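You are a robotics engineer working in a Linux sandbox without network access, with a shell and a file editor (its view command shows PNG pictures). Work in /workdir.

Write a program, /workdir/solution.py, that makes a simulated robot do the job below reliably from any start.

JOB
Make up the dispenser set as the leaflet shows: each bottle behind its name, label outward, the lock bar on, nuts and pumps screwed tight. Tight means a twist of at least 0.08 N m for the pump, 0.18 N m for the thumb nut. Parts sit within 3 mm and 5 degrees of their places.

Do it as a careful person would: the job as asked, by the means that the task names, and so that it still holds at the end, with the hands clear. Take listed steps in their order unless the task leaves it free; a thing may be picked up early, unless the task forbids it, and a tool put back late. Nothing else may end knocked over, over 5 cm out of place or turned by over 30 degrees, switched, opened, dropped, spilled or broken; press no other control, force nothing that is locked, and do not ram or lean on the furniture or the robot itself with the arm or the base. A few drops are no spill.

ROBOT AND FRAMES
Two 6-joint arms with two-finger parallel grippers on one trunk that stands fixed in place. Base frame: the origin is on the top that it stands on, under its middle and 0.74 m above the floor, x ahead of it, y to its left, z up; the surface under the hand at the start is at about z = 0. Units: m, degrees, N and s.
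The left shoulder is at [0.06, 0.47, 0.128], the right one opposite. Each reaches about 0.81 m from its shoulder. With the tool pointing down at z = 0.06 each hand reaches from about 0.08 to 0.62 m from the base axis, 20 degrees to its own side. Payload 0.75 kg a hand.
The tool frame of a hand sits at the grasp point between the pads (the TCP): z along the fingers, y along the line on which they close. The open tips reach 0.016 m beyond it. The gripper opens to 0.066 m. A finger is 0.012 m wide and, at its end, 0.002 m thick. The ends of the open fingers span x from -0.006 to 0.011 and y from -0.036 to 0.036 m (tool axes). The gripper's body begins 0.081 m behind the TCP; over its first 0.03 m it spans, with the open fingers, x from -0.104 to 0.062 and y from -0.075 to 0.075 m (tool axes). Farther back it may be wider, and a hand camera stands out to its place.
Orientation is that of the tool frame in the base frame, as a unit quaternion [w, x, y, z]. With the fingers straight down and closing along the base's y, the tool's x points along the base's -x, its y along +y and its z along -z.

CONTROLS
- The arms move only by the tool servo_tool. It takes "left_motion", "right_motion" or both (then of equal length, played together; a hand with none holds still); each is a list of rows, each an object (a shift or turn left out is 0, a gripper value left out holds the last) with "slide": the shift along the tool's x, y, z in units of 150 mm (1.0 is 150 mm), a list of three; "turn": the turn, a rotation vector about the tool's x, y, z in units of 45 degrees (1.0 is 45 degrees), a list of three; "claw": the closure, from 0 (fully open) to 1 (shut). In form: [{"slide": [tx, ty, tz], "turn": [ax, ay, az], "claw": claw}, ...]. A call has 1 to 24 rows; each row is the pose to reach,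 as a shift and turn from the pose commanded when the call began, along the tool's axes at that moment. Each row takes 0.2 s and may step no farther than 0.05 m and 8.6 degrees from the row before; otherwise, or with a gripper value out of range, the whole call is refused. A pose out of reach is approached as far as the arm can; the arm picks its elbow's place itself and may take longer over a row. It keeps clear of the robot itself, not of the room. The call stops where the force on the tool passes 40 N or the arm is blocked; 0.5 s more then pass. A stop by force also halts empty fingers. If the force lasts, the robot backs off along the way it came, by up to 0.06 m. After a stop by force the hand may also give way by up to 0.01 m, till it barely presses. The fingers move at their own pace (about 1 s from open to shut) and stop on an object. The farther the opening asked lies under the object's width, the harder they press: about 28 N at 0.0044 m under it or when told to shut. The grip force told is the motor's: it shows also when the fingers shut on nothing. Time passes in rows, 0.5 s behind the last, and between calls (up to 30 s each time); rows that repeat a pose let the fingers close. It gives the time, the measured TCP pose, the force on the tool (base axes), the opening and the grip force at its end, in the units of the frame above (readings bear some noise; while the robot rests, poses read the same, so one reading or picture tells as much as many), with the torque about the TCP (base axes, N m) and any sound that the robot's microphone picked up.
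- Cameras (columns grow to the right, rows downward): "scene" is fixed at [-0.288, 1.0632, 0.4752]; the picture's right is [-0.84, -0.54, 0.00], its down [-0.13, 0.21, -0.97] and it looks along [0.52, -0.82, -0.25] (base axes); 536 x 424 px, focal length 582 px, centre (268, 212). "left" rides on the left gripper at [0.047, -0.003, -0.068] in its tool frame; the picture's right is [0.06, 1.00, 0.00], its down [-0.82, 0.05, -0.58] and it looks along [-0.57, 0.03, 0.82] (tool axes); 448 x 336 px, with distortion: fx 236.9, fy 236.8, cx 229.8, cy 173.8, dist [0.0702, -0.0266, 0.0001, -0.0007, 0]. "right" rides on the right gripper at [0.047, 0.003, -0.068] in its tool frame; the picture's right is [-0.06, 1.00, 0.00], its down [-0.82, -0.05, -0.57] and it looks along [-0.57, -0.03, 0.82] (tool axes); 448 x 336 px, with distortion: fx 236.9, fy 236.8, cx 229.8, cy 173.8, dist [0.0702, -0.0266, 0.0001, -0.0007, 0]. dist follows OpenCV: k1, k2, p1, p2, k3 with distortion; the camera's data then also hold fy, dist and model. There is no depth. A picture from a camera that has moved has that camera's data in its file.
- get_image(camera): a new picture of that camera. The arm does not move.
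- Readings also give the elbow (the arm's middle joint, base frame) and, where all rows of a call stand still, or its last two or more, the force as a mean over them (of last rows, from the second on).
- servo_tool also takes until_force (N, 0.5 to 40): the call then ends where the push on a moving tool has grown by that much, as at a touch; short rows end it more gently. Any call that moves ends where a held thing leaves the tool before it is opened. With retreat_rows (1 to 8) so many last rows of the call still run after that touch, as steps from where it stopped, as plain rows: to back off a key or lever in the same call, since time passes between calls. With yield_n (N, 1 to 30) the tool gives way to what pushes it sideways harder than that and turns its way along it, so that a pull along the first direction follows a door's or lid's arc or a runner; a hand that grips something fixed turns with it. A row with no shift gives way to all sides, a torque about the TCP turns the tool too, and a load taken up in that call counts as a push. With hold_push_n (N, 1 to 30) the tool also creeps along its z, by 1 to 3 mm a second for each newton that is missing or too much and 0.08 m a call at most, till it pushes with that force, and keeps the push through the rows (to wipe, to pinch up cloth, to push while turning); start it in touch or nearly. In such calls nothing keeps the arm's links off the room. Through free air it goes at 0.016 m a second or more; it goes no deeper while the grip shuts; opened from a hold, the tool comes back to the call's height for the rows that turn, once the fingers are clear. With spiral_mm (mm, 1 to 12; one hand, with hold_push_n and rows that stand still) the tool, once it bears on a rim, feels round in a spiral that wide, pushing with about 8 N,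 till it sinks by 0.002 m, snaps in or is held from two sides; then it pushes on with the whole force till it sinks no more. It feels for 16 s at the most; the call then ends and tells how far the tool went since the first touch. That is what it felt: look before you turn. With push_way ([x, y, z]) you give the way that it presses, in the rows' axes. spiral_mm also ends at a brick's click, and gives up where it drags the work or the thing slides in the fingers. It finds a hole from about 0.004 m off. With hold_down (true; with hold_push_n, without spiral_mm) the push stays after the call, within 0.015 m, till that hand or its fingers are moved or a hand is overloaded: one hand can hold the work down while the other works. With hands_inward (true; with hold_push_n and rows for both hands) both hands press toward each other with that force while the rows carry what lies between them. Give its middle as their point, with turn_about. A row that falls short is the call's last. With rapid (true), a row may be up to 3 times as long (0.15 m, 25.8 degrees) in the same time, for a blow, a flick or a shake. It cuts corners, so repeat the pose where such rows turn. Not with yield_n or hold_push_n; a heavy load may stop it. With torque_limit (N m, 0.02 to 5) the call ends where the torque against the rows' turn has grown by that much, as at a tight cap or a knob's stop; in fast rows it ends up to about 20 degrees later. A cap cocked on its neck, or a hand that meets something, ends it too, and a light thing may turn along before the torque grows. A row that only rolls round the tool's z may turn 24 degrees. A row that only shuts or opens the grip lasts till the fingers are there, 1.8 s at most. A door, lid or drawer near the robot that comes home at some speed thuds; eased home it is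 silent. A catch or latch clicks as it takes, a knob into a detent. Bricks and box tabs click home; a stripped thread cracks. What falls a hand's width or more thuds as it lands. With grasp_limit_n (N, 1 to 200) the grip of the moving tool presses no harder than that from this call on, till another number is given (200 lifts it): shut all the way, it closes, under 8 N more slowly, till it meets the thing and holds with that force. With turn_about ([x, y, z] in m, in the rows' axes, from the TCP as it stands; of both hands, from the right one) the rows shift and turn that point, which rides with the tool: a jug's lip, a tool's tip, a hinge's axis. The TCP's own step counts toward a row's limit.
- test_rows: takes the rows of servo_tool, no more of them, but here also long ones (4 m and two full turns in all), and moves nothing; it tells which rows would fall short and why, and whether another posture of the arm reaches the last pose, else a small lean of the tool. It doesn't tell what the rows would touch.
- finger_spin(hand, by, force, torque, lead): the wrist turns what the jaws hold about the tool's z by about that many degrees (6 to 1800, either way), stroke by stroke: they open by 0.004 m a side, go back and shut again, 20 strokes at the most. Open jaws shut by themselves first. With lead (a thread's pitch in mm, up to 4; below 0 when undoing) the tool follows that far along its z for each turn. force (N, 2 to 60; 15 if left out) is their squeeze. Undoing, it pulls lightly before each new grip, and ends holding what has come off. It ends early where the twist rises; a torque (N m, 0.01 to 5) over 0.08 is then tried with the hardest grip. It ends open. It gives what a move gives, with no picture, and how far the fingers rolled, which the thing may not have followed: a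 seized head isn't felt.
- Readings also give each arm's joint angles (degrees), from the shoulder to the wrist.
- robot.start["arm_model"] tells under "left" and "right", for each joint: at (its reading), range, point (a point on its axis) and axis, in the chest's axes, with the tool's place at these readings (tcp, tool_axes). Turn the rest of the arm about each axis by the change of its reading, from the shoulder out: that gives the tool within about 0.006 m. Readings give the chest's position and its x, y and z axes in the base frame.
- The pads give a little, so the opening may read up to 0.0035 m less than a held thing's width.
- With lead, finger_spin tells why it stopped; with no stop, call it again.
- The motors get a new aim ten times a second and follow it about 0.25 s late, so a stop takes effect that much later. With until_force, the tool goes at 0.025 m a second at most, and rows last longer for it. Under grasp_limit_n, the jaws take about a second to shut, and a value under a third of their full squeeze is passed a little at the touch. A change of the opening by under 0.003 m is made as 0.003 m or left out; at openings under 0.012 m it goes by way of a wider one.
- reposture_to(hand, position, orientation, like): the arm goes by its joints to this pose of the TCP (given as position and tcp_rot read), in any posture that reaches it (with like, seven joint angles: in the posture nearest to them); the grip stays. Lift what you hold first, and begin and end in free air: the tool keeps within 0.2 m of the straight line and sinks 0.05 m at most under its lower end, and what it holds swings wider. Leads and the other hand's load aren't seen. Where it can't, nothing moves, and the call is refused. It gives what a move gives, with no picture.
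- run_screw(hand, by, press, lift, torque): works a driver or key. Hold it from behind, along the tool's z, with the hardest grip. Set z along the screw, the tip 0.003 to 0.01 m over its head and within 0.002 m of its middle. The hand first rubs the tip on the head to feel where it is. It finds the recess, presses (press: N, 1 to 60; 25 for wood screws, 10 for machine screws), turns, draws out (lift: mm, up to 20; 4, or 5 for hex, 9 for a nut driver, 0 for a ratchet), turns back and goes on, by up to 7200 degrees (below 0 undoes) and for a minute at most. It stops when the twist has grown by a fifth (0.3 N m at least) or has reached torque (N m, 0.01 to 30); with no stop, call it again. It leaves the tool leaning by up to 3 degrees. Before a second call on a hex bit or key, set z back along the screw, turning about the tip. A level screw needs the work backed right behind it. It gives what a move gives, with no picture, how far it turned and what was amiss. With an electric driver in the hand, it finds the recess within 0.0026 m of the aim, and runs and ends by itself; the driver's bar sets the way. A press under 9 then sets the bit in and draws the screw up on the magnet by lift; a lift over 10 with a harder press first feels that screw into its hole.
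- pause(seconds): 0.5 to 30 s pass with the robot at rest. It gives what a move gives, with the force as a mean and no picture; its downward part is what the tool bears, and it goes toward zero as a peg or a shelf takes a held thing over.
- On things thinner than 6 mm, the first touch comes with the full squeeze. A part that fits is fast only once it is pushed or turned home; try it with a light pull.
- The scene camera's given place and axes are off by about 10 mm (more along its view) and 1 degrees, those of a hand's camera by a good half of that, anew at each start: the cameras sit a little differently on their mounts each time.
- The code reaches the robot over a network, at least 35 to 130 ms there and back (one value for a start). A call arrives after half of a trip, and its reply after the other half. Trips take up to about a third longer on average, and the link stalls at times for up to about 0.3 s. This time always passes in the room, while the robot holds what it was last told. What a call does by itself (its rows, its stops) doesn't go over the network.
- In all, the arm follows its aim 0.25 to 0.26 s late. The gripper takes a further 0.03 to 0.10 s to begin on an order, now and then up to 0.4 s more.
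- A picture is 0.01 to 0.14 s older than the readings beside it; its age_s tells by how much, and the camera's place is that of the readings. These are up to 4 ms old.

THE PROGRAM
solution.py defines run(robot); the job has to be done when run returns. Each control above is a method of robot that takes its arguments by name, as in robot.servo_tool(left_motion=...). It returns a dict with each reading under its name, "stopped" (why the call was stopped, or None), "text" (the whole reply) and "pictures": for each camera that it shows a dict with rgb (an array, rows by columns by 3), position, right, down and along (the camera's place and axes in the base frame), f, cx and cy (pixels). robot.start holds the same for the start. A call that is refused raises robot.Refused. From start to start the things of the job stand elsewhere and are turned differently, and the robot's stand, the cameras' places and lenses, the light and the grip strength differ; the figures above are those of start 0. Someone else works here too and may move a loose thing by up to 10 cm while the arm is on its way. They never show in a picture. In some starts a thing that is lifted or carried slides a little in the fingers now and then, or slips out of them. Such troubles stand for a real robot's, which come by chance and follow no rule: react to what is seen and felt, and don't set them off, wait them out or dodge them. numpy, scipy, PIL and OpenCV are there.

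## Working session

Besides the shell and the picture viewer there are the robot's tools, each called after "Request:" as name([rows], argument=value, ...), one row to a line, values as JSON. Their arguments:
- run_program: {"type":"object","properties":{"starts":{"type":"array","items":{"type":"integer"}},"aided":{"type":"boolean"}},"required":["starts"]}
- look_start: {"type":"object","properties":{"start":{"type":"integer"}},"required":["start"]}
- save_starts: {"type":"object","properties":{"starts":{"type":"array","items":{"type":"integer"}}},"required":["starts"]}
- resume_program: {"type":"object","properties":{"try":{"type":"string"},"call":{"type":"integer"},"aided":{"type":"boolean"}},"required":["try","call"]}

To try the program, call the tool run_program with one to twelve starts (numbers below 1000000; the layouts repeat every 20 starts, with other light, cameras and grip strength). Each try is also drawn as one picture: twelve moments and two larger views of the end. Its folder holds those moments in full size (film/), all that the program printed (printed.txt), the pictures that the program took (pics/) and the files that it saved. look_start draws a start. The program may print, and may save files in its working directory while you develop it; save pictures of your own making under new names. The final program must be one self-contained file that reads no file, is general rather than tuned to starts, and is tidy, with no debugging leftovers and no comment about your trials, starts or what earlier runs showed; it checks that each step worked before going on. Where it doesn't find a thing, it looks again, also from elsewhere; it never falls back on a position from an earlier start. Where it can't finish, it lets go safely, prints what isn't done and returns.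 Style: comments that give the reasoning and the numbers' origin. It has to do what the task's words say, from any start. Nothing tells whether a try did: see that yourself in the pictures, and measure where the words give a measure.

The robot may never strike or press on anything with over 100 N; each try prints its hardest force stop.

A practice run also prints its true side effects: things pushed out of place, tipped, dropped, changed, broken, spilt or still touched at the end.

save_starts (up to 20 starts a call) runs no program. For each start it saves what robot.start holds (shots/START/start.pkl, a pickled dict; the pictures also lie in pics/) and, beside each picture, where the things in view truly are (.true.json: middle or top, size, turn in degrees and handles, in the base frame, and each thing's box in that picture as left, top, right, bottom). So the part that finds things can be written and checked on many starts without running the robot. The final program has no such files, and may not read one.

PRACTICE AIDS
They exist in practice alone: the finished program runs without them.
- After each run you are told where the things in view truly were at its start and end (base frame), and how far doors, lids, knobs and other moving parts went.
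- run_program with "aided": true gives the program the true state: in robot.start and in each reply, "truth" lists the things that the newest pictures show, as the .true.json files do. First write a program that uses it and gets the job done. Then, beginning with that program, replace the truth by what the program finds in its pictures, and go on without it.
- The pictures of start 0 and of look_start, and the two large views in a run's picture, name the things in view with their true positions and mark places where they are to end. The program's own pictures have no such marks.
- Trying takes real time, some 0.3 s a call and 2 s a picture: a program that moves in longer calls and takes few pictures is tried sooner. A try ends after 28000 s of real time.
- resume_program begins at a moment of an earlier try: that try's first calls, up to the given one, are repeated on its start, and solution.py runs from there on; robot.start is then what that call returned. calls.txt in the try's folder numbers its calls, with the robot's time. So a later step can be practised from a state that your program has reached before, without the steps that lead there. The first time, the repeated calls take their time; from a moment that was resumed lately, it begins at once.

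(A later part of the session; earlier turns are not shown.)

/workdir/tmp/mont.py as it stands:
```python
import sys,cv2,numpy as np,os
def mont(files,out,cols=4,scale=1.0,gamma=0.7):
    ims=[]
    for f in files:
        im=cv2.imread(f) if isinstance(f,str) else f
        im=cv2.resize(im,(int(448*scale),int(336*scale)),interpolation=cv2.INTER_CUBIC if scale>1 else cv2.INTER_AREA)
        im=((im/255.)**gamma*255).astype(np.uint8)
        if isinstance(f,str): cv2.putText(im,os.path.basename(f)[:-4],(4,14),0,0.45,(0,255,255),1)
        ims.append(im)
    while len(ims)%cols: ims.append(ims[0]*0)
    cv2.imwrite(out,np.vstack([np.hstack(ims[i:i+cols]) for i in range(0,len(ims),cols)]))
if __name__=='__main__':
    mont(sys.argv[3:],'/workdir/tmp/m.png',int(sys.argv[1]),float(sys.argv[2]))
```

Request:
run_program(starts=[247,241,255,246], aided=true)

```text
start 247: the program ran to its end; ended at 1506 s after 877 calls; force stops 0; side effects: none; picture: runs/076_start247/film.png
truly, at the start (base frame, m): dispenser stand middle [0.379, -0.006, 0.064], turned 142.0 degrees; shampoo bottle middle [0.355, 0.347, 0.068], turned -86.0 degrees; conditioner bottle middle [0.455, 0.354, 0.068], turned -86.0 degrees; body wash bottle middle [0.255, 0.339, 0.068], turned -86.0 degrees; lock bar middle [0.382, -0.245, 0.024], turned -6.0 degrees; pump middle [0.281, -0.325, 0.074], turned -96.0 degrees; pump middle [0.366, -0.334, 0.074], turned -96.0 degrees; pump middle [0.45, -0.343, 0.074], turned -96.0 degrees; thumb nut middle [0.311, 0.258, 0.016], turned 4.0 degrees; thumb nut middle [0.411, 0.265, 0.016], turned 4.0 degrees; blue pump tray middle [0.377, -0.29, 0.047], turned -96.0 degrees; blue bottle tray middle [0.358, 0.312, 0.007], turned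 -86.0 degrees; dispenser leaflet middle [0.679, 0.115, 0.133], turned -92.0 degrees
truly, at the end (base frame, m): dispenser stand middle [0.217, 0.003, 0.064], turned -169.0 degrees; shampoo bottle middle [0.282, 0.016, 0.074], turned -171.0 degrees; conditioner bottle middle [0.217, 0.003, 0.074], turned -171.0 degrees; body wash bottle middle [0.152, -0.009, 0.074], turned -171.0 degrees; lock bar middle [0.217, 0.004, 0.112], turned 11.0 degrees; pump middle [0.217, 0.01, 0.1], turned 175.0 degrees; pump middle [0.151, -0.003, 0.1], turned -171.0 degrees; pump middle [0.282, 0.022, 0.1], turned 174.0 degrees; thumb nut middle [0.337, 0.027, 0.125], turned -102.0 degrees; thumb nut middle [0.097, -0.02, 0.125], turned -78.0 degrees; blue pump tray middle [0.377, -0.29, 0.047], turned -96.0 degrees; blue bottle tray middle [0.358, 0.312, 0.007], turned -86.0 degrees; spindle middle [0.295, 0.64, 0.056], turned 0.0 degrees
The dispenser set is made up.

start 241: the program ran to its end; ended at 2160 s after 1308 calls; force stops 0; side effects: none; picture: runs/076_start241/film.png
truly, at the start (base frame, m): dispenser stand middle [0.319, 0.011, 0.064], turned -6.0 degrees; shampoo bottle middle [0.38, 0.36, 0.068], turned -92.0 degrees; conditioner bottle middle [0.48, 0.356, 0.068], turned -92.0 degrees; body wash bottle middle [0.28, 0.364, 0.068], turned -92.0 degrees; lock bar middle [0.377, -0.172, 0.024], turned -8.0 degrees; pump middle [0.274, -0.249, 0.074], turned -98.0 degrees; pump middle [0.358, -0.26, 0.074], turned -98.0 degrees; thumb nut middle [0.327, 0.277, 0.016], turned -2.0 degrees; thumb nut middle [0.427, 0.273, 0.016], turned -2.0 degrees; blue pump tray middle [0.371, -0.216, 0.047], turned -98.0 degrees; blue bottle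 tray middle [0.379, 0.325, 0.007], turned -92.0 degrees; dispenser leaflet middle [0.684, 0.057, 0.133], turned -91.0 degrees
truly, at the end (base frame, m): dispenser stand middle [0.216, 0.0, 0.064], turned 10.0 degrees; shampoo bottle middle [0.151, -0.011, 0.074], turned 10.0 degrees; conditioner bottle middle [0.216, 0.0, 0.074], turned 9.0 degrees; body wash bottle middle [0.281, 0.011, 0.074], turned 8.0 degrees; lock bar middle [0.216, -0.002, 0.112], turned 10.0 degrees; pump middle [0.151, -0.018, 0.1], turned 3.0 degrees; pump middle [0.285, 0.016, 0.1], turned 138.0 degrees; pump middle [0.213, -0.006, 0.1], turned -25.0 degrees; thumb nut middle [0.095, -0.022, 0.125], turned -54.0 degrees; thumb nut middle [0.336, 0.021, 0.125], turned -135.0 degrees; blue pump tray middle [0.371, -0.216, 0.047], turned -98.0 degrees; blue bottle tray middle [0.379, 0.325, 0.007], turned -92.0 degrees; spindle middle [0.295, 0.64, 0.056], turned 0.0 degrees; divider middle [0.185, 0.643, 0.044], turned -90.0 degrees; spindle middle [0.295, 0.69, 0.056], turned 0.0 degrees; divider middle [0.185, 0.691, 0.044], turned -90.0 degrees
The dispenser set is made up.

start 255: the program ran to its end; ended at 1560 s after 905 calls; force stops 0; side effects: none; picture: runs/076_start255/film.png
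truly, at the start (base frame, m): dispenser stand middle [0.349, 0.014, 0.064], turned -178.0 degrees; shampoo bottle middle [0.377, 0.351, 0.068], turned -97.0 degrees; conditioner bottle middle [0.476, 0.338, 0.068], turned -97.0 degrees; body wash bottle middle [0.278, 0.364, 0.068], turned -97.0 degrees; lock bar middle [0.359, -0.166, 0.024], turned -2.0 degrees; pump middle [0.264, -0.252, 0.074], turned -92.0 degrees; pump middle [0.349, -0.255, 0.074], turned -92.0 degrees; pump middle [0.434, -0.259, 0.074], turned -92.0 degrees; thumb nut middle [0.316, 0.273, 0.016], turned -7.0 degrees; thumb nut middle [0.415, 0.26, 0.016], turned -7.0 degrees; blue pump tray middle [0.357, -0.211, 0.047], turned -92.0 degrees; blue bottle tray middle [0.372, 0.317, 0.007], turned -97.0 degrees; dispenser leaflet middle [0.685, 0.061, 0.133], turned -86.0 degrees
truly, at the end (base frame, m): dispenser stand middle [0.221, 0.007, 0.064], turned -165.0 degrees; shampoo bottle middle [0.285, 0.024, 0.074], turned -167.0 degrees; conditioner bottle middle [0.221, 0.007, 0.074], turned -167.0 degrees; body wash bottle middle [0.157, -0.01, 0.074], turned -167.0 degrees; lock bar middle [0.221, 0.007, 0.112], turned 15.0 degrees; pump middle [0.219, 0.013, 0.1], turned -167.0 degrees; pump middle [0.157, -0.003, 0.1], turned 179.0 degrees; pump middle [0.285, 0.03, 0.1], turned 179.0 degrees; thumb nut middle [0.339, 0.038, 0.125], turned -73.0 degrees; thumb nut middle [0.103, -0.024, 0.125], turned -92.0 degrees; blue pump tray middle [0.357, -0.211, 0.047], turned -92.0 degrees; blue bottle tray middle [0.372, 0.317, 0.007], turned -97.0 degrees
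The dispenser set is made up.

start 246: the program ran to its end; ended at 1588 s after 896 calls; force stops 0; side effects: none; picture: runs/076_start246/film.png
truly, at the start (base frame, m): dispenser stand middle [0.381, 0.096, 0.064], turned 20.0 degrees; shampoo bottle middle [0.381, 0.37, 0.068], turned -102.0 degrees; conditioner bottle middle [0.479, 0.349, 0.068], turned -102.0 degrees; body wash bottle middle [0.283, 0.391, 0.068], turned -102.0 degrees; lock bar middle [0.375, -0.207, 0.024], turned -2.0 degrees; pump middle [0.28, -0.293, 0.074], turned -92.0 degrees; pump middle [0.365, -0.297, 0.074], turned -92.0 degrees; pump middle [0.45, -0.3, 0.074], turned -92.0 degrees; thumb nut middle [0.315, 0.297, 0.016], turned -12.0 degrees; thumb nut middle [0.412, 0.276, 0.016], turned -12.0 degrees; blue bottle tray middle [0.374, 0.336, 0.007], turned -102.0 degrees; blue pump tray middle [0.373, -0.252, 0.047], turned -92.0 degrees; dispenser leaflet middle [0.674, 0.136, 0.133], turned -92.0 degrees
truly, at the end (base frame, m): dispenser stand middle [0.23, 0.008, 0.064], turned 11.0 degrees; shampoo bottle middle [0.165, -0.005, 0.074], turned 10.0 degrees; conditioner bottle middle [0.23, 0.008, 0.074], turned 10.0 degrees; body wash bottle middle [0.294, 0.021, 0.074], turned 10.0 degrees; lock bar middle [0.229, 0.008, 0.112], turned 12.0 degrees; pump middle [0.296, 0.015, 0.1], turned 12.0 degrees; pump middle [0.164, -0.011, 0.1], turned -13.0 degrees; pump middle [0.229, 0.002, 0.1], turned -5.0 degrees; thumb nut middle [0.11, -0.016, 0.125], turned -102.0 degrees; thumb nut middle [0.349, 0.032, 0.125], turned -101.0 degrees; blue pump tray middle [0.373, -0.252, 0.047], turned -92.0 degrees; blue bottle tray middle [0.374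, 0.336, 0.007], turned -102.0 degrees; dispenser leaflet middle [0.674, 0.136, 0.133], turned -92.0 degrees
The dispenser set is made up.
```

```bash
cd /workdir && grep -ln "PROVOKE\|drop" dev/e*.py
```

```text
dev/e15.py
dev/e16.py
dev/e28.py
dev/e29.py
```

```bash
cd /workdir && for s in 247 241 255 246; do echo == $s; grep -n "TROUBLE\|salvage\|PROVOKE\|caught\|standing on" runs/076_start$s/dev.txt | cut -c1-200; done; cat dev/e15.py dev/e16.py
```

```text
== 247
401:255 PROVOKE 0
406:260 caught {'name': 'thumb nut', 'rose': 26.0003}
411:261 TROUBLE {'text': 'the thumb nut does not go onto its thread'}
598:411 PROVOKE 1
601:415 TROUBLE {'text': 'PROVOKED forgotten'}
614:425 standing on thread {'name': 'thumb nut'}
755:537 PROVOKE 2
760:542 caught {'name': 'pump', 'rose': 28.5737}
922:657 PROVOKE 3
925:661 TROUBLE {'text': 'PROVOKED forgotten'}
940:673 standing on thread {'name': 'pump'}
1071:773 PROVOKE 4
1073:775 TROUBLE {'text': 'PROVOKED caught'}
1078:779 caught {'name': 'pump', 'rose': 21.7759}
1117:803 standing on thread {'name': 'pump'}
== 241
418:274 PROVOKE 0
423:279 caught {'name': 'thumb nut', 'rose': 24.3881}
652:476 PROVOKE 1
655:480 TROUBLE {'text': 'PROVOKED forgotten'}
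667:489 standing on thread {'name': 'thumb nut'}
897:689 PROVOKE 2
902:694 caught {'name': 'pump', 'rose': 26.59}
1056:799 PROVOKE 3
1059:803 TROUBLE {'text': 'PROVOKED forgotten'}
1074:815 standing on thread {'name': 'pump'}
1207:913 PROVOKE 4
1209:915 TROUBLE {'text': 'PROVOKED caught'}
1214:919 caught {'name': 'pump', 'rose': 23.1135}
1259:947 standing on thread {'name': 'pump'}
1318:1003 TROUBLE {'text': 'the fingers missed the pump'}
1337:1014 TROUBLE {'text': 'the pump does not show as it was seen'}
1410:1078 TROUBLE {'text': 'the pump does not get tight'}
1444:1105 caught {'name': 'pump', 'rose': 10.9681}
1585:1257 TROUBLE {'text': 'the pump does not get tight'}
== 255
459:273 PROVOKE 0
464:278 caught {'name': 'thumb nut', 'rose': 26.0443}
470:279 TROUBLE {'text': 'the thumb nut does not go onto its thread'}
666:436 PROVOKE 1
669:440 TROUBLE {'text': 'PROVOKED forgotten'}
682:450 standing on thread {'name': 'thumb nut'}
832:567 PROVOKE 2
837:572 caught {'name': 'pump', 'rose': 27.2046}
992:681 PROVOKE 3
995:685 TROUBLE {'text': 'PROVOKED forgotten'}
1010:697 standing on thread {'name': 'pump'}
1144:801 PROVOKE 4
1146:803 TROUBLE {'text': 'PROVOKED caught'}
1151:807 caught {'name': 'pump', 'rose': 19.7855}
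1189:831 standing on thread {'name': 'pump'}
== 246
425:267 PROVOKE 0
430:272 caught {'name': 'thumb nut', 'rose': 20.4811}
436:273 TROUBLE {'text': 'the thumb nut does not go onto its thread'}
626:423 PROVOKE 1
629:427 TROUBLE {'text': 'PROVOKED forgotten'}
642:436 standing on thread {'name': 'thumb nut'}
778:545 PROVOKE 2
783:550 caught {'name': 'pump', 'rose': 25.2437}
946:670 PROVOKE 3
949:674 TROUBLE {'text': 'PROVOKED forgotten'}
962:684 standing on thread {'name': 'pump'}
1096:788 PROVOKE 4
1098:790 TROUBLE {'text': 'PROVOKED caught'}
1103:794 caught {'name': 'pump', 'rose': 29.9094}
1143:820 standing on thread {'name': 'pump'}


def run(robot):
    job = Job(robot)
    rng = np.random.default_rng(int(abs(robot.start['left_position'][0]) * 1e4))
    for s in list(job.steps())[:4]:
        job.persist(*s[1:])

    def drop(arm, T):
        thing = arm.held
        arm.go(shifted(arm.pose, (0.09 if thing.kind is PUMP else 0.03) * UP))
        plain, share = arm.call, rng.uniform(0.05, 0.9)
        if not job.other(arm).parked:
            job.park(job.other(arm))

        def call(control, **o):
            rows = o.get(arm.side + '_motion')
            if rows and len(rows) > 6:
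                for r in rows[int(share * len(rows)):]:
                    r['claw'] = 0.0
            return plain(control, **o)
        arm.call = call
        try:
            job.travel(arm, T)
        except Trouble as t:
            pass
        arm.call = plain
        say('DROPPED', thing.name, _p(arm.pose))
        thing.attach(None, 0); thing.known = False; thing.placed = False; arm.held = None
        arm.relax(); arm.set_fingers(GAPE)
        arm.go(arm.eased(raised(arm.pose, 0.2)))

    def attempt(f, *a):
        try:
            f(*a)
        except Trouble as t:
            say('TROUBLE', t)
            job.free_hands()

    def nut(nut, end):
        arm = job.left
        nut.turn(job.outward(arm, nut.middle) - yaw_of(nut.pose))
        nut.goal = upright(end, 0, 0.116, wrap(yaw_of(job.stand.pose), np.pi) - 90 * DEG - yaw_of(job.stand.pose))
        job.pick(arm, nut, hand_pose(CARRY_GRIP, 0), 26 * MM, 44 * MM, 1.2 * MM)
        drop(arm, job.hand_for(arm, nut.goal, 0.04))

    def pump(pump, bottle):
        arm = job.right
        job.locate_pump(pump)
        pump.goal = pose((bottle.goal[0, 3], 0, PUMP_SEAT))
        grips = [hand_pose(TURN_GRIP, h * DEG) for h in (90, -90)]
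        job.pick(arm, pump, job.choose_grip(arm, pump, grips, job.stand.pose @ pump.goal, 46 * MM), 32 * MM, 46 * MM, 1.2 * MM)
        drop(arm, job.hand_for(arm, pump.goal, 0.114, (0, 0, -TUBE)))

    def bar():
        arm, bar = job.right, job.bar
        if abs(wrap(yaw_of(bar.pose) - yaw_of(job.stand.pose))) > 90 * DEG:
            bar.turn(np.pi)
        bar.goal = pose((0, 0, BAR_SEAT))
        grips = [grip_at(x * MM, 16 * MM, h * DEG) for x in (33, -33) for h in (0, 180)]
        job.pick(arm, bar, job.choose_grip(arm, bar, grips, job.stand.pose @ bar.goal, 56 * MM), 44 * MM, 56 * MM)
        drop(arm, job.hand_for(arm, bar.goal, 0.05))

    def bottle(b):
        arm = job.left
        job.locate_bottle(b)
        grips = [grip_at(0, BOTTLE_SHOULDER - 2 * MM, h * DEG) for h in (90, -90, 0, 180)]
        job.pick(arm, b, job.choose_grip(arm, b, grips, job.stand.pose @ b.goal, GAPE), 48 * MM)
        drop(arm, job.hand_for(arm, b.goal, 0.06))

    attempt(job.locate_bottle, job.bottles[0])
    attempt(job.locate_nut, job.nuts[0]); attempt(job.locate_nut, job.nuts[1])
    for n, e in zip(job.nuts, (-POST, POST)):
        if n.known: attempt(nut, n, e)
    attempt(job.survey_rack, job.bar)
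    attempt(bar)
    for p, b in zip(job.pumps, job.bottles):
        if p.known: attempt(pump, p, b)
    for b in job.bottles:
        attempt(bottle, b)
    items, data = [], []
    def keep(v, item):
        r = _Dev.replies[-1][2]
        for t in r.get('truth') or []:
            if t['name'].split()[-1] in ('bottle', 'bar', 'pump', 'nut') and all(t['name'] != u['name'] or length(np.subtract(t['centre'], u['centre'])) > 0.01 for u in items):
                items.append(t)
        data.append(dict(call=v.call, item=item, side=v.arm.side, pose=v.pose, free=np.packbits(v.free), rgb=cv2.imencode('.png', v.rgb.astype(np.uint8))[1], pic=r['pictures'][v.arm.side], truth=r.get('truth'), stand=job.stand.pose, rack=job.rack.pose if job.rack.known else None))
    for arm in job.arms:
        for x, y in ((0.22, 0.3), (0.4, 0.3), (0.4, 0.13), (0.2, 0.13)):
            here = np.array([x, arm.sign * y, 0])
            v = job.look_at(arm, here, job.outward(arm, here), 0.32)
            if v: keep(v, None)
    for t in sorted(items, key=lambda t: t['centre'][1]):
        arm = job.left if t['centre'][1] > 0 else job.right
        for turn, dist, off in ((0, 0.28, 0.04), (60, 0.28, 0.04), (-40, 0.18, 0.01)):
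            here = np.array(t['centre']) + rng.uniform(-off, off, 3) * (1, 1, 0)
            try:
                v = job.look_at(arm, here, job.outward(arm, here) + arm.sign * turn * DEG, dist)
            except Trouble:
                continue
            if v: keep(v, t)
    pickle.dump(data, open('ds.pkl', 'wb'))


# ---- injected drops: every part is let go once, at a random point of its first carry
_play, _pick = Arm.play_rows, Handling.pick
_inject = dict(rng=None, done=set(), left=None, kinds=(BOTTLE, BAR, NUT, PUMP), share=1.0)


def _pick_hook(self, arm, thing, *a):
    if _inject['rng'] is None:
        _inject['rng'] = np.random.default_rng(int(abs(arm.robot.start['left_position'][0]) * 1e4) + _SEED)
    _inject['left'] = None
    if id(thing) not in _inject['done'] and thing.kind in _inject['kinds']:
        _inject['done'].add(id(thing))
        way = length((self.stand.pose @ thing.goal)[:2, 3] - thing.pose[:2, 3]) + (0.24 if thing.kind in (BOTTLE, NUT, BAR) else 0.26)
        _inject['left'] = _inject['rng'].uniform(0.01, way)
    return _pick(self, arm, thing, *a)


def _play_hook(self, poses, aim, opening=None, **options):
    if self.held and _inject['left'] is not None and opening is None:
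        at = self.joints.forward(self.aim)[0][:3, 3]
        for k, T in enumerate(poses):
            _inject['left'] -= length(T[:3, 3] - at); at = T[:3, 3]
            if _inject['left'] < 0:
                _inject['left'] = None
                k = max(k - 1, 0); first = k // 24 * 24
                if first:
                    _play(self, poses[:first], self.joints.backward(poses[first - 1], self.joints.angles))
                part = poses[first:k + 3][:24]
                plain = self.call
                def call(control, **o):
                    for r in o[self.side + '_motion'][k - first:]:
                        r['claw'] = float(max(0, 1 - (self.opening + 0.012) / GAPE))
                    return plain(control, **o)
                self.call = call
                try:
                    _play(self, part, self.joints.backward(part[-1], self.joints.angles))
                finally:
                    del self.call
                say('INJECTED DROP', self.held.name, _p(self.held.pose))
                self.aim, self.adrift = self.joints.angles + self.hanging(self.joints.angles), True
                self.relax()
                reply = _play(self, [self.joints.forward(self.aim)[0]], self.aim, 0)
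                reply['halted'] = 'injected'
                return reply
    return _play(self, poses, aim, opening, **options)


Arm.play_rows, Handling.pick = _play_hook, _pick_hook
_SEED = 0
```

```bash
cd /workdir && sed -n '1259,1680p' runs/076_start241/dev.txt | grep -v " go \[" | cut -c1-220 | grep -v "slacken\|examine" | head -210
```

```text
947 standing on thread {'name': 'pump'}
949    l OK  stand r0.63 m0.64 n324 c0.00 s5 [218.5 2.2 0.4] yaw 10.7 tilt 0.5
949    l OK  pump r0.78 m0.81 n100 c0.00 s3 [277.3 16.3 132.6] yaw 5.1 tilt 0.3
949 nozzle {'turn': 0.0, 'best': 0.9579, 'other': 0.1716}
949    l OK  pump r0.78 m0.81 n101 c0.00 s0 [277.3 16.2 132.7] yaw 5.2 tilt 0.5
951 pushed {'steady': 0.4694, 'pushed': 0.4704}
951    l OK  stand r0.47 m0.47 n704 c0.00 s2 [217.1 0.8 0.1] yaw 10.6 tilt 0.1
951    l OK  pump r0.48 m0.50 n109 c0.00 s6 [277.4 14.9 132.8] yaw 5.8 tilt 1.4
953 CALL test_rows {} t None every row is in reach
954 CALL test_rows {} t None every row is in reach
954 range {'low': -160.0, 'high': 125.0}
960    l BAD pump r0.40 m0.41 n175 c0.00 s7 [277.0 12.7 131.7] yaw 6.4 tilt 2.2
967 gripped {'opening': 0.0312, 'squeeze': 19.9}
968 CALL servo_tool {'torque_limit': 0.07} t 1577.6 
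968 stroke {'by': 105.6331, 'total': 105.6331, 'torque': 0.05, 'opening': 0.031}
973    l OK  pump r0.42 m0.44 n153 c0.00 s9 [275.0 12.4 132.6] yaw -98.5 tilt 0.5
978 gripped {'opening': 0.0304, 'squeeze': 19.8}
979 CALL servo_tool {'torque_limit': 0.07} t 1596.0 
979 stroke {'by': 179.6139, 'total': 285.247, 'torque': 0.04, 'opening': 0.0302}
984    l OK  pump r0.42 m0.44 n171 c0.00 s7 [278.6 14.3 127.1] yaw 84.0 tilt 1.1
991 gripped {'opening': 0.0306, 'squeeze': 20.5}
992 CALL servo_tool {'torque_limit': 0.07} t 1616.6 
992 stroke {'by': 180.9306, 'total': 466.1776, 'torque': 0.06, 'opening': 0.0304}
997    l BAD pump r0.36 m0.38 n164 c0.00 s9 [276.4 16.7 126.6] yaw -95.6 tilt 1.2
1003 gripped {'opening': 0.0258, 'squeeze': 20.1}
1003 TROUBLE {'text': 'the fingers missed the pump'}
1004 CALL reposture_to {'hand': 'left', 'position': [0.27816190355727644, 0.017151902232947797, 0.16151415701954974], 'orientation': [0.001795844658188408, 0.05380187302715337, 0.9985496964401479, 0.0007982105124650524],
1008    l OK  stand r0.69 m0.70 n600 c0.00 s2 [218.6 -0.2 0.4] yaw 10.8 tilt 0.3
1010    l OK  stand r0.69 m0.71 n336 c0.00 s6 [218.8 2.1 -0.1] yaw 10.7 tilt 0.5
1010    l OK  pump r0.45 m0.49 n85 c0.00 s11 [288.1 13.0 121.7] yaw -101.8 tilt 1.0
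1010 nozzle {'turn': 200.0, 'best': 0.3832, 'other': 0.3287}
1012 pushed {'steady': 0.4806, 'pushed': 0.4878}
1012    l OK  stand r0.48 m0.50 n654 c0.00 s9 [219.4 1.8 -1.3] yaw 10.9 tilt 0.6
1012    l OK  pump r0.62 m0.65 n102 c0.00 s3 [290.7 14.1 125.9] yaw -97.7 tilt 0.8
1012 nozzle {'turn': 0.0, 'best': 0.9596, 'other': 0.4176}
1012    l OK  pump r0.62 m0.65 n102 c0.00 s0 [290.8 14.2 126.0] yaw -97.7 tilt 1.0
1014 pushed {'steady': 0.5412, 'pushed': 0.5509}
1014    l OK  stand r0.54 m0.56 n313 c0.00 s6 [216.5 0.1 2.9] yaw 11.0 tilt 0.2
1014    l BAD pump r0.40 m0.41 n93 c0.00 s1 [288.1 13.3 129.9] yaw -97.7 tilt 0.4
1014 TROUBLE {'text': 'the pump does not show as it was seen'}
1016    l OK  stand r0.68 m0.69 n611 c0.00 s4 [218.1 0.0 0.4] yaw 10.7 tilt 0.3
1018    l OK  stand r0.67 m0.68 n352 c0.00 s5 [217.7 1.4 1.0] yaw 10.8 tilt 0.4
1018    l OK  pump r0.62 m0.66 n93 c0.00 s5 [292.6 12.2 132.7] yaw -99.7 tilt 0.5
1018 nozzle {'turn': 0.0, 'best': 0.9514, 'other': 0.641}
1018    l OK  pump r0.63 m0.66 n92 c0.00 s0 [292.7 12.2 132.7] yaw -99.7 tilt 0.6
1020    l OK  stand r0.58 m0.59 n325 c0.00 s2 [217.2 -0.0 0.9] yaw 11.0 tilt 0.2
1020    l OK  pump r0.47 m0.49 n92 c0.00 s1 [292.1 12.7 132.3] yaw -99.5 tilt 0.4
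1022 CALL test_rows {} t None every row is in reach
1023 CALL test_rows {} t None every row is in reach
1023 range {'low': -160.0, 'high': 125.0}
1029    l OK  pump r0.47 m0.48 n154 c0.00 s2 [291.5 13.1 133.4] yaw -99.8 tilt 0.4
1034 gripped {'opening': 0.0312, 'squeeze': 20.5}
1035 CALL servo_tool {'torque_limit': 0.07} t 1681.2 
1035 stroke {'by': 178.3891, 'total': 644.5667, 'torque': 0.05, 'opening': 0.031}
1040    l BAD pump r0.30 m0.33 n148 c0.00 s15 [286.7 13.1 117.3] yaw 84.0 tilt 0.4
1047 gripped {'opening': 0.0307, 'squeeze': 20.6}
1048 CALL servo_tool {'torque_limit': 0.07} t 1697.8 
1048 stroke {'by': 15.2257, 'total': 659.7924, 'torque': 0.09, 'opening': 0.0306}
1049 CALL servo_tool {'torque_limit': 0.07} t 1705.1 
1049 stroke {'by': 64.8666, 'total': 724.659, 'torque': 0.09, 'opening': 0.0302}
1050 CALL servo_tool {'torque_limit': 0.07} t 1711.7 
1050 stroke {'by': 64.8747, 'total': 789.5338, 'torque': 0.13, 'opening': 0.0302}
1051 CALL servo_tool {'torque_limit': 0.07} t 1716.3 
1051 stroke {'by': 34.9953, 'total': 824.529, 'torque': 0.08, 'opening': 0.0302}
1056    l BAD pump r0.37 m0.43 n113 c0.00 s17 [297.0 4.4 124.0] yaw -99.4 tilt 0.1
1061 gripped {'opening': 0.031, 'squeeze': 19.9}
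1062 CALL servo_tool {'torque_limit': 0.07} t 1737.6 
1062 stroke {'by': 64.4535, 'total': 888.9825, 'torque': 0.08, 'opening': 0.031}
1063 CALL servo_tool {'torque_limit': 0.07} t 1742.9 
1063 stroke {'by': 65.0315, 'total': 954.014, 'torque': 0.09, 'opening': 0.031}
1064 CALL servo_tool {'torque_limit': 0.07} t 1748.5 
1064 stroke {'by': 51.075, 'total': 1005.089, 'torque': 0.14, 'opening': 0.031}
1069    l OK  pump r0.77 m0.86 n162 c0.00 s14 [283.4 15.4 124.5] yaw 79.2 tilt 0.6
1074 gripped {'opening': 0.031, 'squeeze': 20.4}
1075 CALL servo_tool {'torque_limit': 0.07} t 1768.3 
1075 stroke {'by': 64.4605, 'total': 1069.5495, 'torque': 0.1, 'opening': 0.031}
1076 CALL servo_tool {'torque_limit': 0.07} t 1773.7 
1076 stroke {'by': 65.0528, 'total': 1134.6023, 'torque': 0.07, 'opening': 0.031}
1077 CALL servo_tool {'torque_limit': 0.07} t 1778.1 
1077 stroke {'by': 50.408, 'total': 1185.0104, 'torque': 0.11, 'opening': 0.031}
1078 TROUBLE {'text': 'the pump does not get tight'}
1081    l OK  stand r0.67 m0.68 n598 c0.00 s4 [217.6 0.3 0.8] yaw 10.8 tilt 0.2
1087 hunted {'name': 'pump', 'at': '[281.0 13.7 122.5] yaw -99.3 tilt 0.6'}
1087 measure {'off': [[0.3, 1.6, 1.1]], 'turn': [0.5, 0.7, -110.0]}
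1089    l OK  pump r0.91 m0.95 n91 c0.00 s1 [283.2 15.5 123.3] yaw -100.6 tilt 0.6
1089 nozzle {'turn': 0.0, 'best': 0.9752, 'other': 0.1739}
1089    l OK  pump r0.91 m0.95 n92 c0.00 s0 [283.2 15.5 123.2] yaw -100.7 tilt 0.6
1089 measure {'off': [[2.4, 2.7, 1.7]], 'turn': [0.4, -0.3, -111.4]}
1092    r OK  pump r0.70 m0.73 n89 c0.00 s2 [282.0 15.2 125.1] yaw -101.1 tilt 0.7
1094    r OK  pump r0.67 m0.70 n121 c0.00 s0 [282.4 15.4 124.4] yaw -101.1 tilt 1.1
1100 gripped {'opening': 0.031, 'squeeze': 19.8}
1102 hold {'steady': 0.4854, 'slid': 0.7153}
1102    r OK  pump r0.72 m0.76 n86 c0.00 s5 in hand [0.2 0.3 -27.8 0.9 1.2 -90.3]
1102 measure {'off': [[1.6, 0.3, 4.2]], 'turn': [-1.2, 0.9, -112.1]}
1103 CALL reposture_to {'hand': 'right', 'position': [0.28138290654373205, 0.015703366629620047, 0.16983933619025943], 'orientation': [0.016220034451881464, 0.09646763284515594, 0.9952026313174297, 0.001621392764244781],
1105 caught {'name': 'pump', 'rose': 10.9681}
1106 CALL reposture_to {'hand': 'right', 'position': [0.28104884522801366, 0.012088958732110609, 0.17944987632394085], 'orientation': [0.006131028802866034, -0.16014775945078086, 0.9868954657390407, -0.018773527437194817
1108 CALL test_rows {} t None every row is in reach
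1109 CALL test_rows {} t None every row is in reach
1109 range {'low': -160.0, 'high': 125.0}
1113    r OK  pump r0.60 m0.62 n134 c0.00 s4 [283.9 8.3 125.4] yaw -73.1 tilt 0.0
1118 gripped {'opening': 0.031, 'squeeze': 19.8}
1119 CALL servo_tool {'torque_limit': 0.07} t 1855.4 
1119 stroke {'by': 257.2107, 'total': 257.2107, 'torque': 0.06, 'opening': 0.031}
1124    r OK  pump r0.72 m0.75 n133 c0.00 s3 [282.6 9.7 124.9] yaw 32.2 tilt 0.7
1131 gripped {'opening': 0.031, 'squeeze': 19.6}
1132 CALL servo_tool {'torque_limit': 0.07} t 1875.5 
1132 stroke {'by': 178.1627, 'total': 435.3734, 'torque': 0.11, 'opening': 0.031}
1137    r OK  pump r0.77 m0.79 n147 c0.00 s1 [283.4 10.7 124.0] yaw -145.3 tilt 0.5
1139 gripped {'opening': 0.0312, 'squeeze': 20.1}
1140 CALL servo_tool {'torque_limit': 0.07} t 1889.3 stopped in row 8 (right hand): the torque grew by the amount asked; the commanded pose is now the measured one
1140 stroke {'by': 68.5476, 'total': 503.921, 'torque': -0.16, 'opening': 0.0312}
1141 CALL reposture_to {'hand': 'right', 'position': [0.27850945445918984, 0.018510146372001712, 0.15654743133603527], 'orientation': [0.026217971031944388, -0.4699338318047612, 0.8823003456578666, -0.004572939128359374]
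1142 stroke {'by': -169.9907, 'total': 333.9304, 'torque': -0.09, 'opening': 0.0312}
1147    r OK  pump r0.67 m0.69 n120 c0.00 s3 [283.6 10.7 124.8] yaw -43.7 tilt 0.9
1152 gripped {'opening': 0.031, 'squeeze': 19.7}
1153 CALL servo_tool {'torque_limit': 0.07} t 1910.5 
1153 stroke {'by': 105.1921, 'total': 439.1225, 'torque': 0.07, 'opening': 0.031}
1160    r OK  pump r0.74 m0.76 n148 c0.00 s0 [282.9 10.0 124.3] yaw -149.0 tilt 0.2
1164 gripped {'opening': 0.031, 'squeeze': 20.1}
1165 CALL servo_tool {'torque_limit': 0.07} t 1927.3 stopped in row 10 (right hand): the torque grew by the amount asked; the commanded pose is now the measured one
1165 stroke {'by': 88.1124, 'total': 527.2349, 'torque': -0.08, 'opening': 0.0302}
1166 CALL reposture_to {'hand': 'right', 'position': [0.27887836735925486, 0.017097282623130323, 0.1550798496760125], 'orientation': [0.02925166641764657, -0.2881689748755116, 0.9571326314900075, 0.00032812802517777096],
1167 stroke {'by': -192.3189, 'total': 334.916, 'torque': -0.09, 'opening': 0.0302}
1172    r OK  pump r0.65 m0.67 n147 c0.00 s1 [282.9 8.7 124.4] yaw -43.8 tilt 0.5
1179 gripped {'opening': 0.0307, 'squeeze': 20.0}
1180 CALL servo_tool {'torque_limit': 0.07} t 1951.1 stopped in row 17 (right hand): the torque grew by the amount asked; the commanded pose is now the measured one
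1180 stroke {'by': 190.868, 'total': 525.7839, 'torque': -0.15, 'opening': 0.0309}
1181 CALL reposture_to {'hand': 'right', 'position': [0.28302699476841797, 0.014492062757037433, 0.1615085373268383], 'orientation': [0.034396122940787276, -0.2927519615819528, 0.9555002484562246, 0.01150960106406959], '
1182 stroke {'by': -191.9729, 'total': 333.811, 'torque': -0.09, 'opening': 0.0307}
1187    r OK  pump r0.65 m0.67 n125 c0.00 s3 [284.9 10.4 123.5] yaw -41.7 tilt 0.8
1191 gripped {'opening': 0.0302, 'squeeze': 20.0}
1192 CALL servo_tool {'torque_limit': 0.07} t 1971.5 
1192 stroke {'by': 106.6409, 'total': 440.452, 'torque': 0.08, 'opening': 0.0302}
1197    r OK  pump r0.68 m0.78 n148 c0.00 s17 [283.4 9.8 123.9] yaw -135.5 tilt 0.3
1202 gripped {'opening': 0.0302, 'squeeze': 20.1}
1203 CALL servo_tool {'torque_limit': 0.07} t 1987.1 stopped in row 10 (right hand): the torque grew by the amount asked; the commanded pose is now the measured one
1203 stroke {'by': 90.2927, 'total': 530.7447, 'torque': -0.12, 'opening': 0.0306}
1204 CALL reposture_to {'hand': 'right', 'position': [0.27862533657361804, 0.016580523947427817, 0.1560558674540432], 'orientation': [0.030114578863683343, -0.2684680285746856, 0.9628057212421413, 0.004813825556137847], 
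1205 stroke {'by': -194.8993, 'total': 335.8454, 'torque': -0.08, 'opening': 0.0302}
1211    r OK  pump r0.67 m0.69 n127 c0.00 s5 [283.3 9.1 124.6] yaw -26.3 tilt 0.9
1216 gripped {'opening': 0.0309, 'squeeze': 20.0}
1217 CALL servo_tool {'torque_limit': 0.07} t 2008.7 
1217 stroke {'by': 117.9615, 'total': 453.8069, 'torque': 0.09, 'opening': 0.0307}
1222    r OK  pump r0.78 m0.80 n144 c0.00 s0 [282.7 9.7 124.0] yaw -142.8 tilt 0.2
1228 gripped {'opening': 0.031, 'squeeze': 19.9}
1229 CALL servo_tool {'torque_limit': 0.07} t 2026.5 stopped in row 9 (right hand): the torque grew by the amount asked; the commanded pose is now the measured one
1229 stroke {'by': 74.5415, 'total': 528.3485, 'torque': -0.22, 'opening': 0.031}
1230 CALL reposture_to {'hand': 'right', 'position': [0.2775113990120791, 0.017378602988601555, 0.15568036852502987], 'orientation': [0.02890263840922581, -0.43347440308670004, 0.9007022155619085, -0.0003134381661041201]
1231 stroke {'by': -174.8546, 'total': 353.4938, 'torque': -0.09, 'opening': 0.031}
1236    r OK  pump r0.66 m0.68 n128 c0.00 s3 [283.7 10.0 124.6] yaw -40.9 tilt 0.9
1241 gripped {'opening': 0.031, 'squeeze': 19.8}
1242 CALL servo_tool {'torque_limit': 0.07} t 2048.1 
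1242 stroke {'by': 106.6636, 'total': 460.1574, 'torque': 0.06, 'opening': 0.031}
1247    r OK  pump r0.76 m0.78 n142 c0.00 s0 [282.8 9.8 123.7] yaw -146.7 tilt 0.0
1253 gripped {'opening': 0.031, 'squeeze': 20.2}
1254 CALL servo_tool {'torque_limit': 0.07} t 2065.8 stopped in row 8 (right hand): the torque grew by the amount asked; the commanded pose is now the measured one
1254 stroke {'by': 65.8049, 'total': 525.9623, 'torque': -0.18, 'opening': 0.031}
1255 CALL reposture_to {'hand': 'right', 'position': [0.27729713187416233, 0.017710450478906736, 0.15728953367354392], 'orientation': [0.03271556194187931, -0.4805573825464629, 0.8763475052821132, -0.003056807605330558],
1256 stroke {'by': -169.1496, 'total': 356.8127, 'torque': -0.12, 'opening': 0.031}
1257 TROUBLE {'text': 'the pump does not get tight'}
1262 pushed {'steady': 0.6303, 'pushed': 0.6792}
1262    l OK  stand r0.68 m0.69 n559 c0.00 s4 [218.3 -1.7 1.2] yaw 9.5 tilt 0.2
1264    l OK  stand r0.62 m0.64 n353 c0.00 s7 [221.0 -0.1 -3.9] yaw 9.5 tilt 0.3
1264    l OK  pump r0.84 m0.88 n90 c0.00 s3 [284.0 10.4 121.1] yaw -42.7 tilt 0.5
1264 nozzle {'turn': 0.0, 'best': 0.9435, 'other': 0.1948}
1264    l OK  pump r0.84 m0.88 n91 c0.00 s0 [284.1 10.4 121.1] yaw -42.6 tilt 0.5
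1266 pushed {'steady': 0.4644, 'pushed': 0.4402}
1266    l OK  stand r0.46 m0.47 n337 c0.00 s5 [219.5 -1.3 4.5] yaw 9.4 tilt 0.1
1266    l OK  pump r0.52 m0.76 n108 c0.00 s32 [284.5 10.2 124.6] yaw -42.5 tilt 0.9
1268 CALL test_rows {} t None every row is in reach
1269 CALL test_rows {} t None every row is in reach
1269 range {'low': -160.0, 'high': 125.0}
1276    l OK  pump r0.70 m0.72 n154 c0.00 s1 [283.9 10.3 121.0] yaw -42.3 tilt 0.7
1279 gripped {'opening': 0.031, 'squeeze': 20.4}
1280 CALL servo_tool {'torque_limit': 0.07} t 2116.6 stopped in row 17 (left hand): the torque grew by the amount asked; the commanded pose is now the measured one
1280 stroke {'by': 175.4079, 'total': 532.2207, 'torque': -0.21, 'opening': 0.031}
1281 CALL reposture_to {'hand': 'left', 'position': [0.2837348559714977, 0.016848452144210158, 0.1516658839665077], 'orientation': [-0.0022889278440347233, 0.894981963694397, 0.44608117524556795, -0.0036919591789219856],
1282 stroke {'by': -223.078, 'total': 309.1427, 'torque': -0.1, 'opening': 0.031}
1287    l OK  pump r0.74 m0.76 n151 c0.00 s5 [282.6 11.0 122.3] yaw 5.9 tilt 0.4
1292 gripped {'opening': 0.031, 'squeeze': 19.2}
1293 CALL servo_tool {'torque_limit': 0.07} t 2139.6 stopped in row 20 (left hand): the torque grew by the amount asked; the commanded pose is now the measured one
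1293 stroke {'by': 232.1171, 'total': 541.2598, 'torque': -0.26, 'opening': 0.0307}
1295    l OK  pump r0.72 m0.75 n158 c0.00 s7 [283.6 10.1 121.3] yaw 140.6 tilt 0.5
1296 CALL reposture_to {'hand': 'left', 'position': [0.2808748524539518, 0.01517919436817372, 0.15535490974729566], 'orientation': [0.006054702914686295, 0.9287662675088627, 0.3705785709182746, -0.005299404347631515], 'l
1301 gripped {'opening': 0.0307, 'squeeze': 20.4}
1302 stroke {'by': 2.593, 'total': 543.8528, 'torque': 0.09, 'opening': 0.0307}
1303 stroke {'by': 2.767, 'total': 546.6198, 'torque': 0.18, 'opening': 0.0306}
1304 stroke {'by': 2.983, 'total': 549.6028, 'torque': 0.19, 'opening': 0.0304}
1305 stroke {'by': 2.4821, 'total': 552.0849, 'torque': 0.39, 'opening': 0.0302}
1305 tighten {'twists': [0.0, 0.0, 0.09, 0.1, 0.3], 'friction': 0.09}
1306 screwed {'total': 552.0849}
1307 DONE {'step': 'the pump of the body wash bottle'}
1308 left zeros [0.4 -0.1 0.1 -0.3 -1.8 0.1] mount [-3.9 3.6 4.8] sag [0.1 -0.4 -0.2 -0.0 -0.0 -0.1]
1308 right zeros [-1.3 -0.2 -0.0 2.0 0.7 -1.1] mount [4.3 -0.4 -5.6] sag [0.1 -0.7 -0.4 0.0 0.2 -0.1]
1308 stand [219.2 -1.4 0.6] yaw 9.8 tilt 0.1
1308 pump rack [370.7 -266.8 -4.4] yaw 171.4 tilt 0.6
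1308 real 1566 cpu 208
```

```bash
cd /workdir && bash tmp/pm.sh 076_start241 3 0.6 949 951 960 973 984 997 1010 1012 1018 2>&1 | tail -3; cat tmp/pm.sh; python3 - <<'E'
import cv2,numpy as np
ims=[cv2.resize(cv2.imread('/workdir/runs/076_start241/v%03d.jpg'%n),None,fx=.62,fy=.62,interpolation=cv2.INTER_AREA) for n in (949,951,960,973,984,997,1010,1018,1069)]
cv2.imwrite('/workdir/tmp/m.png',np.vstack([np.hstack(ims[i:i+3]) for i in (0,3,6)]))
E
grep -h "stroke {'by': -" runs/0[4-7]*/dev.txt -l
```

```text
#!/bin/bash
# pm.sh RUN COLS SCALE N...
cd /workdir/runs/$1/pics; c=$2; s=$3; shift 3; f=""
for n in "$@"; do f="$f $(ls $(printf %03d $n)_*.png 2>/dev/null | head -1)"; done
python3 /workdir/tmp/mont.py $c $s $f
runs/050_start206/dev.txt
runs/051_start216/dev.txt
runs/052_start218/dev.txt
runs/057_start231/dev.txt
runs/063_start241/dev.txt
runs/069_start242/dev.txt
runs/070_start241/dev.txt
runs/075_start243/dev.txt
runs/076_start241/dev.txt
```

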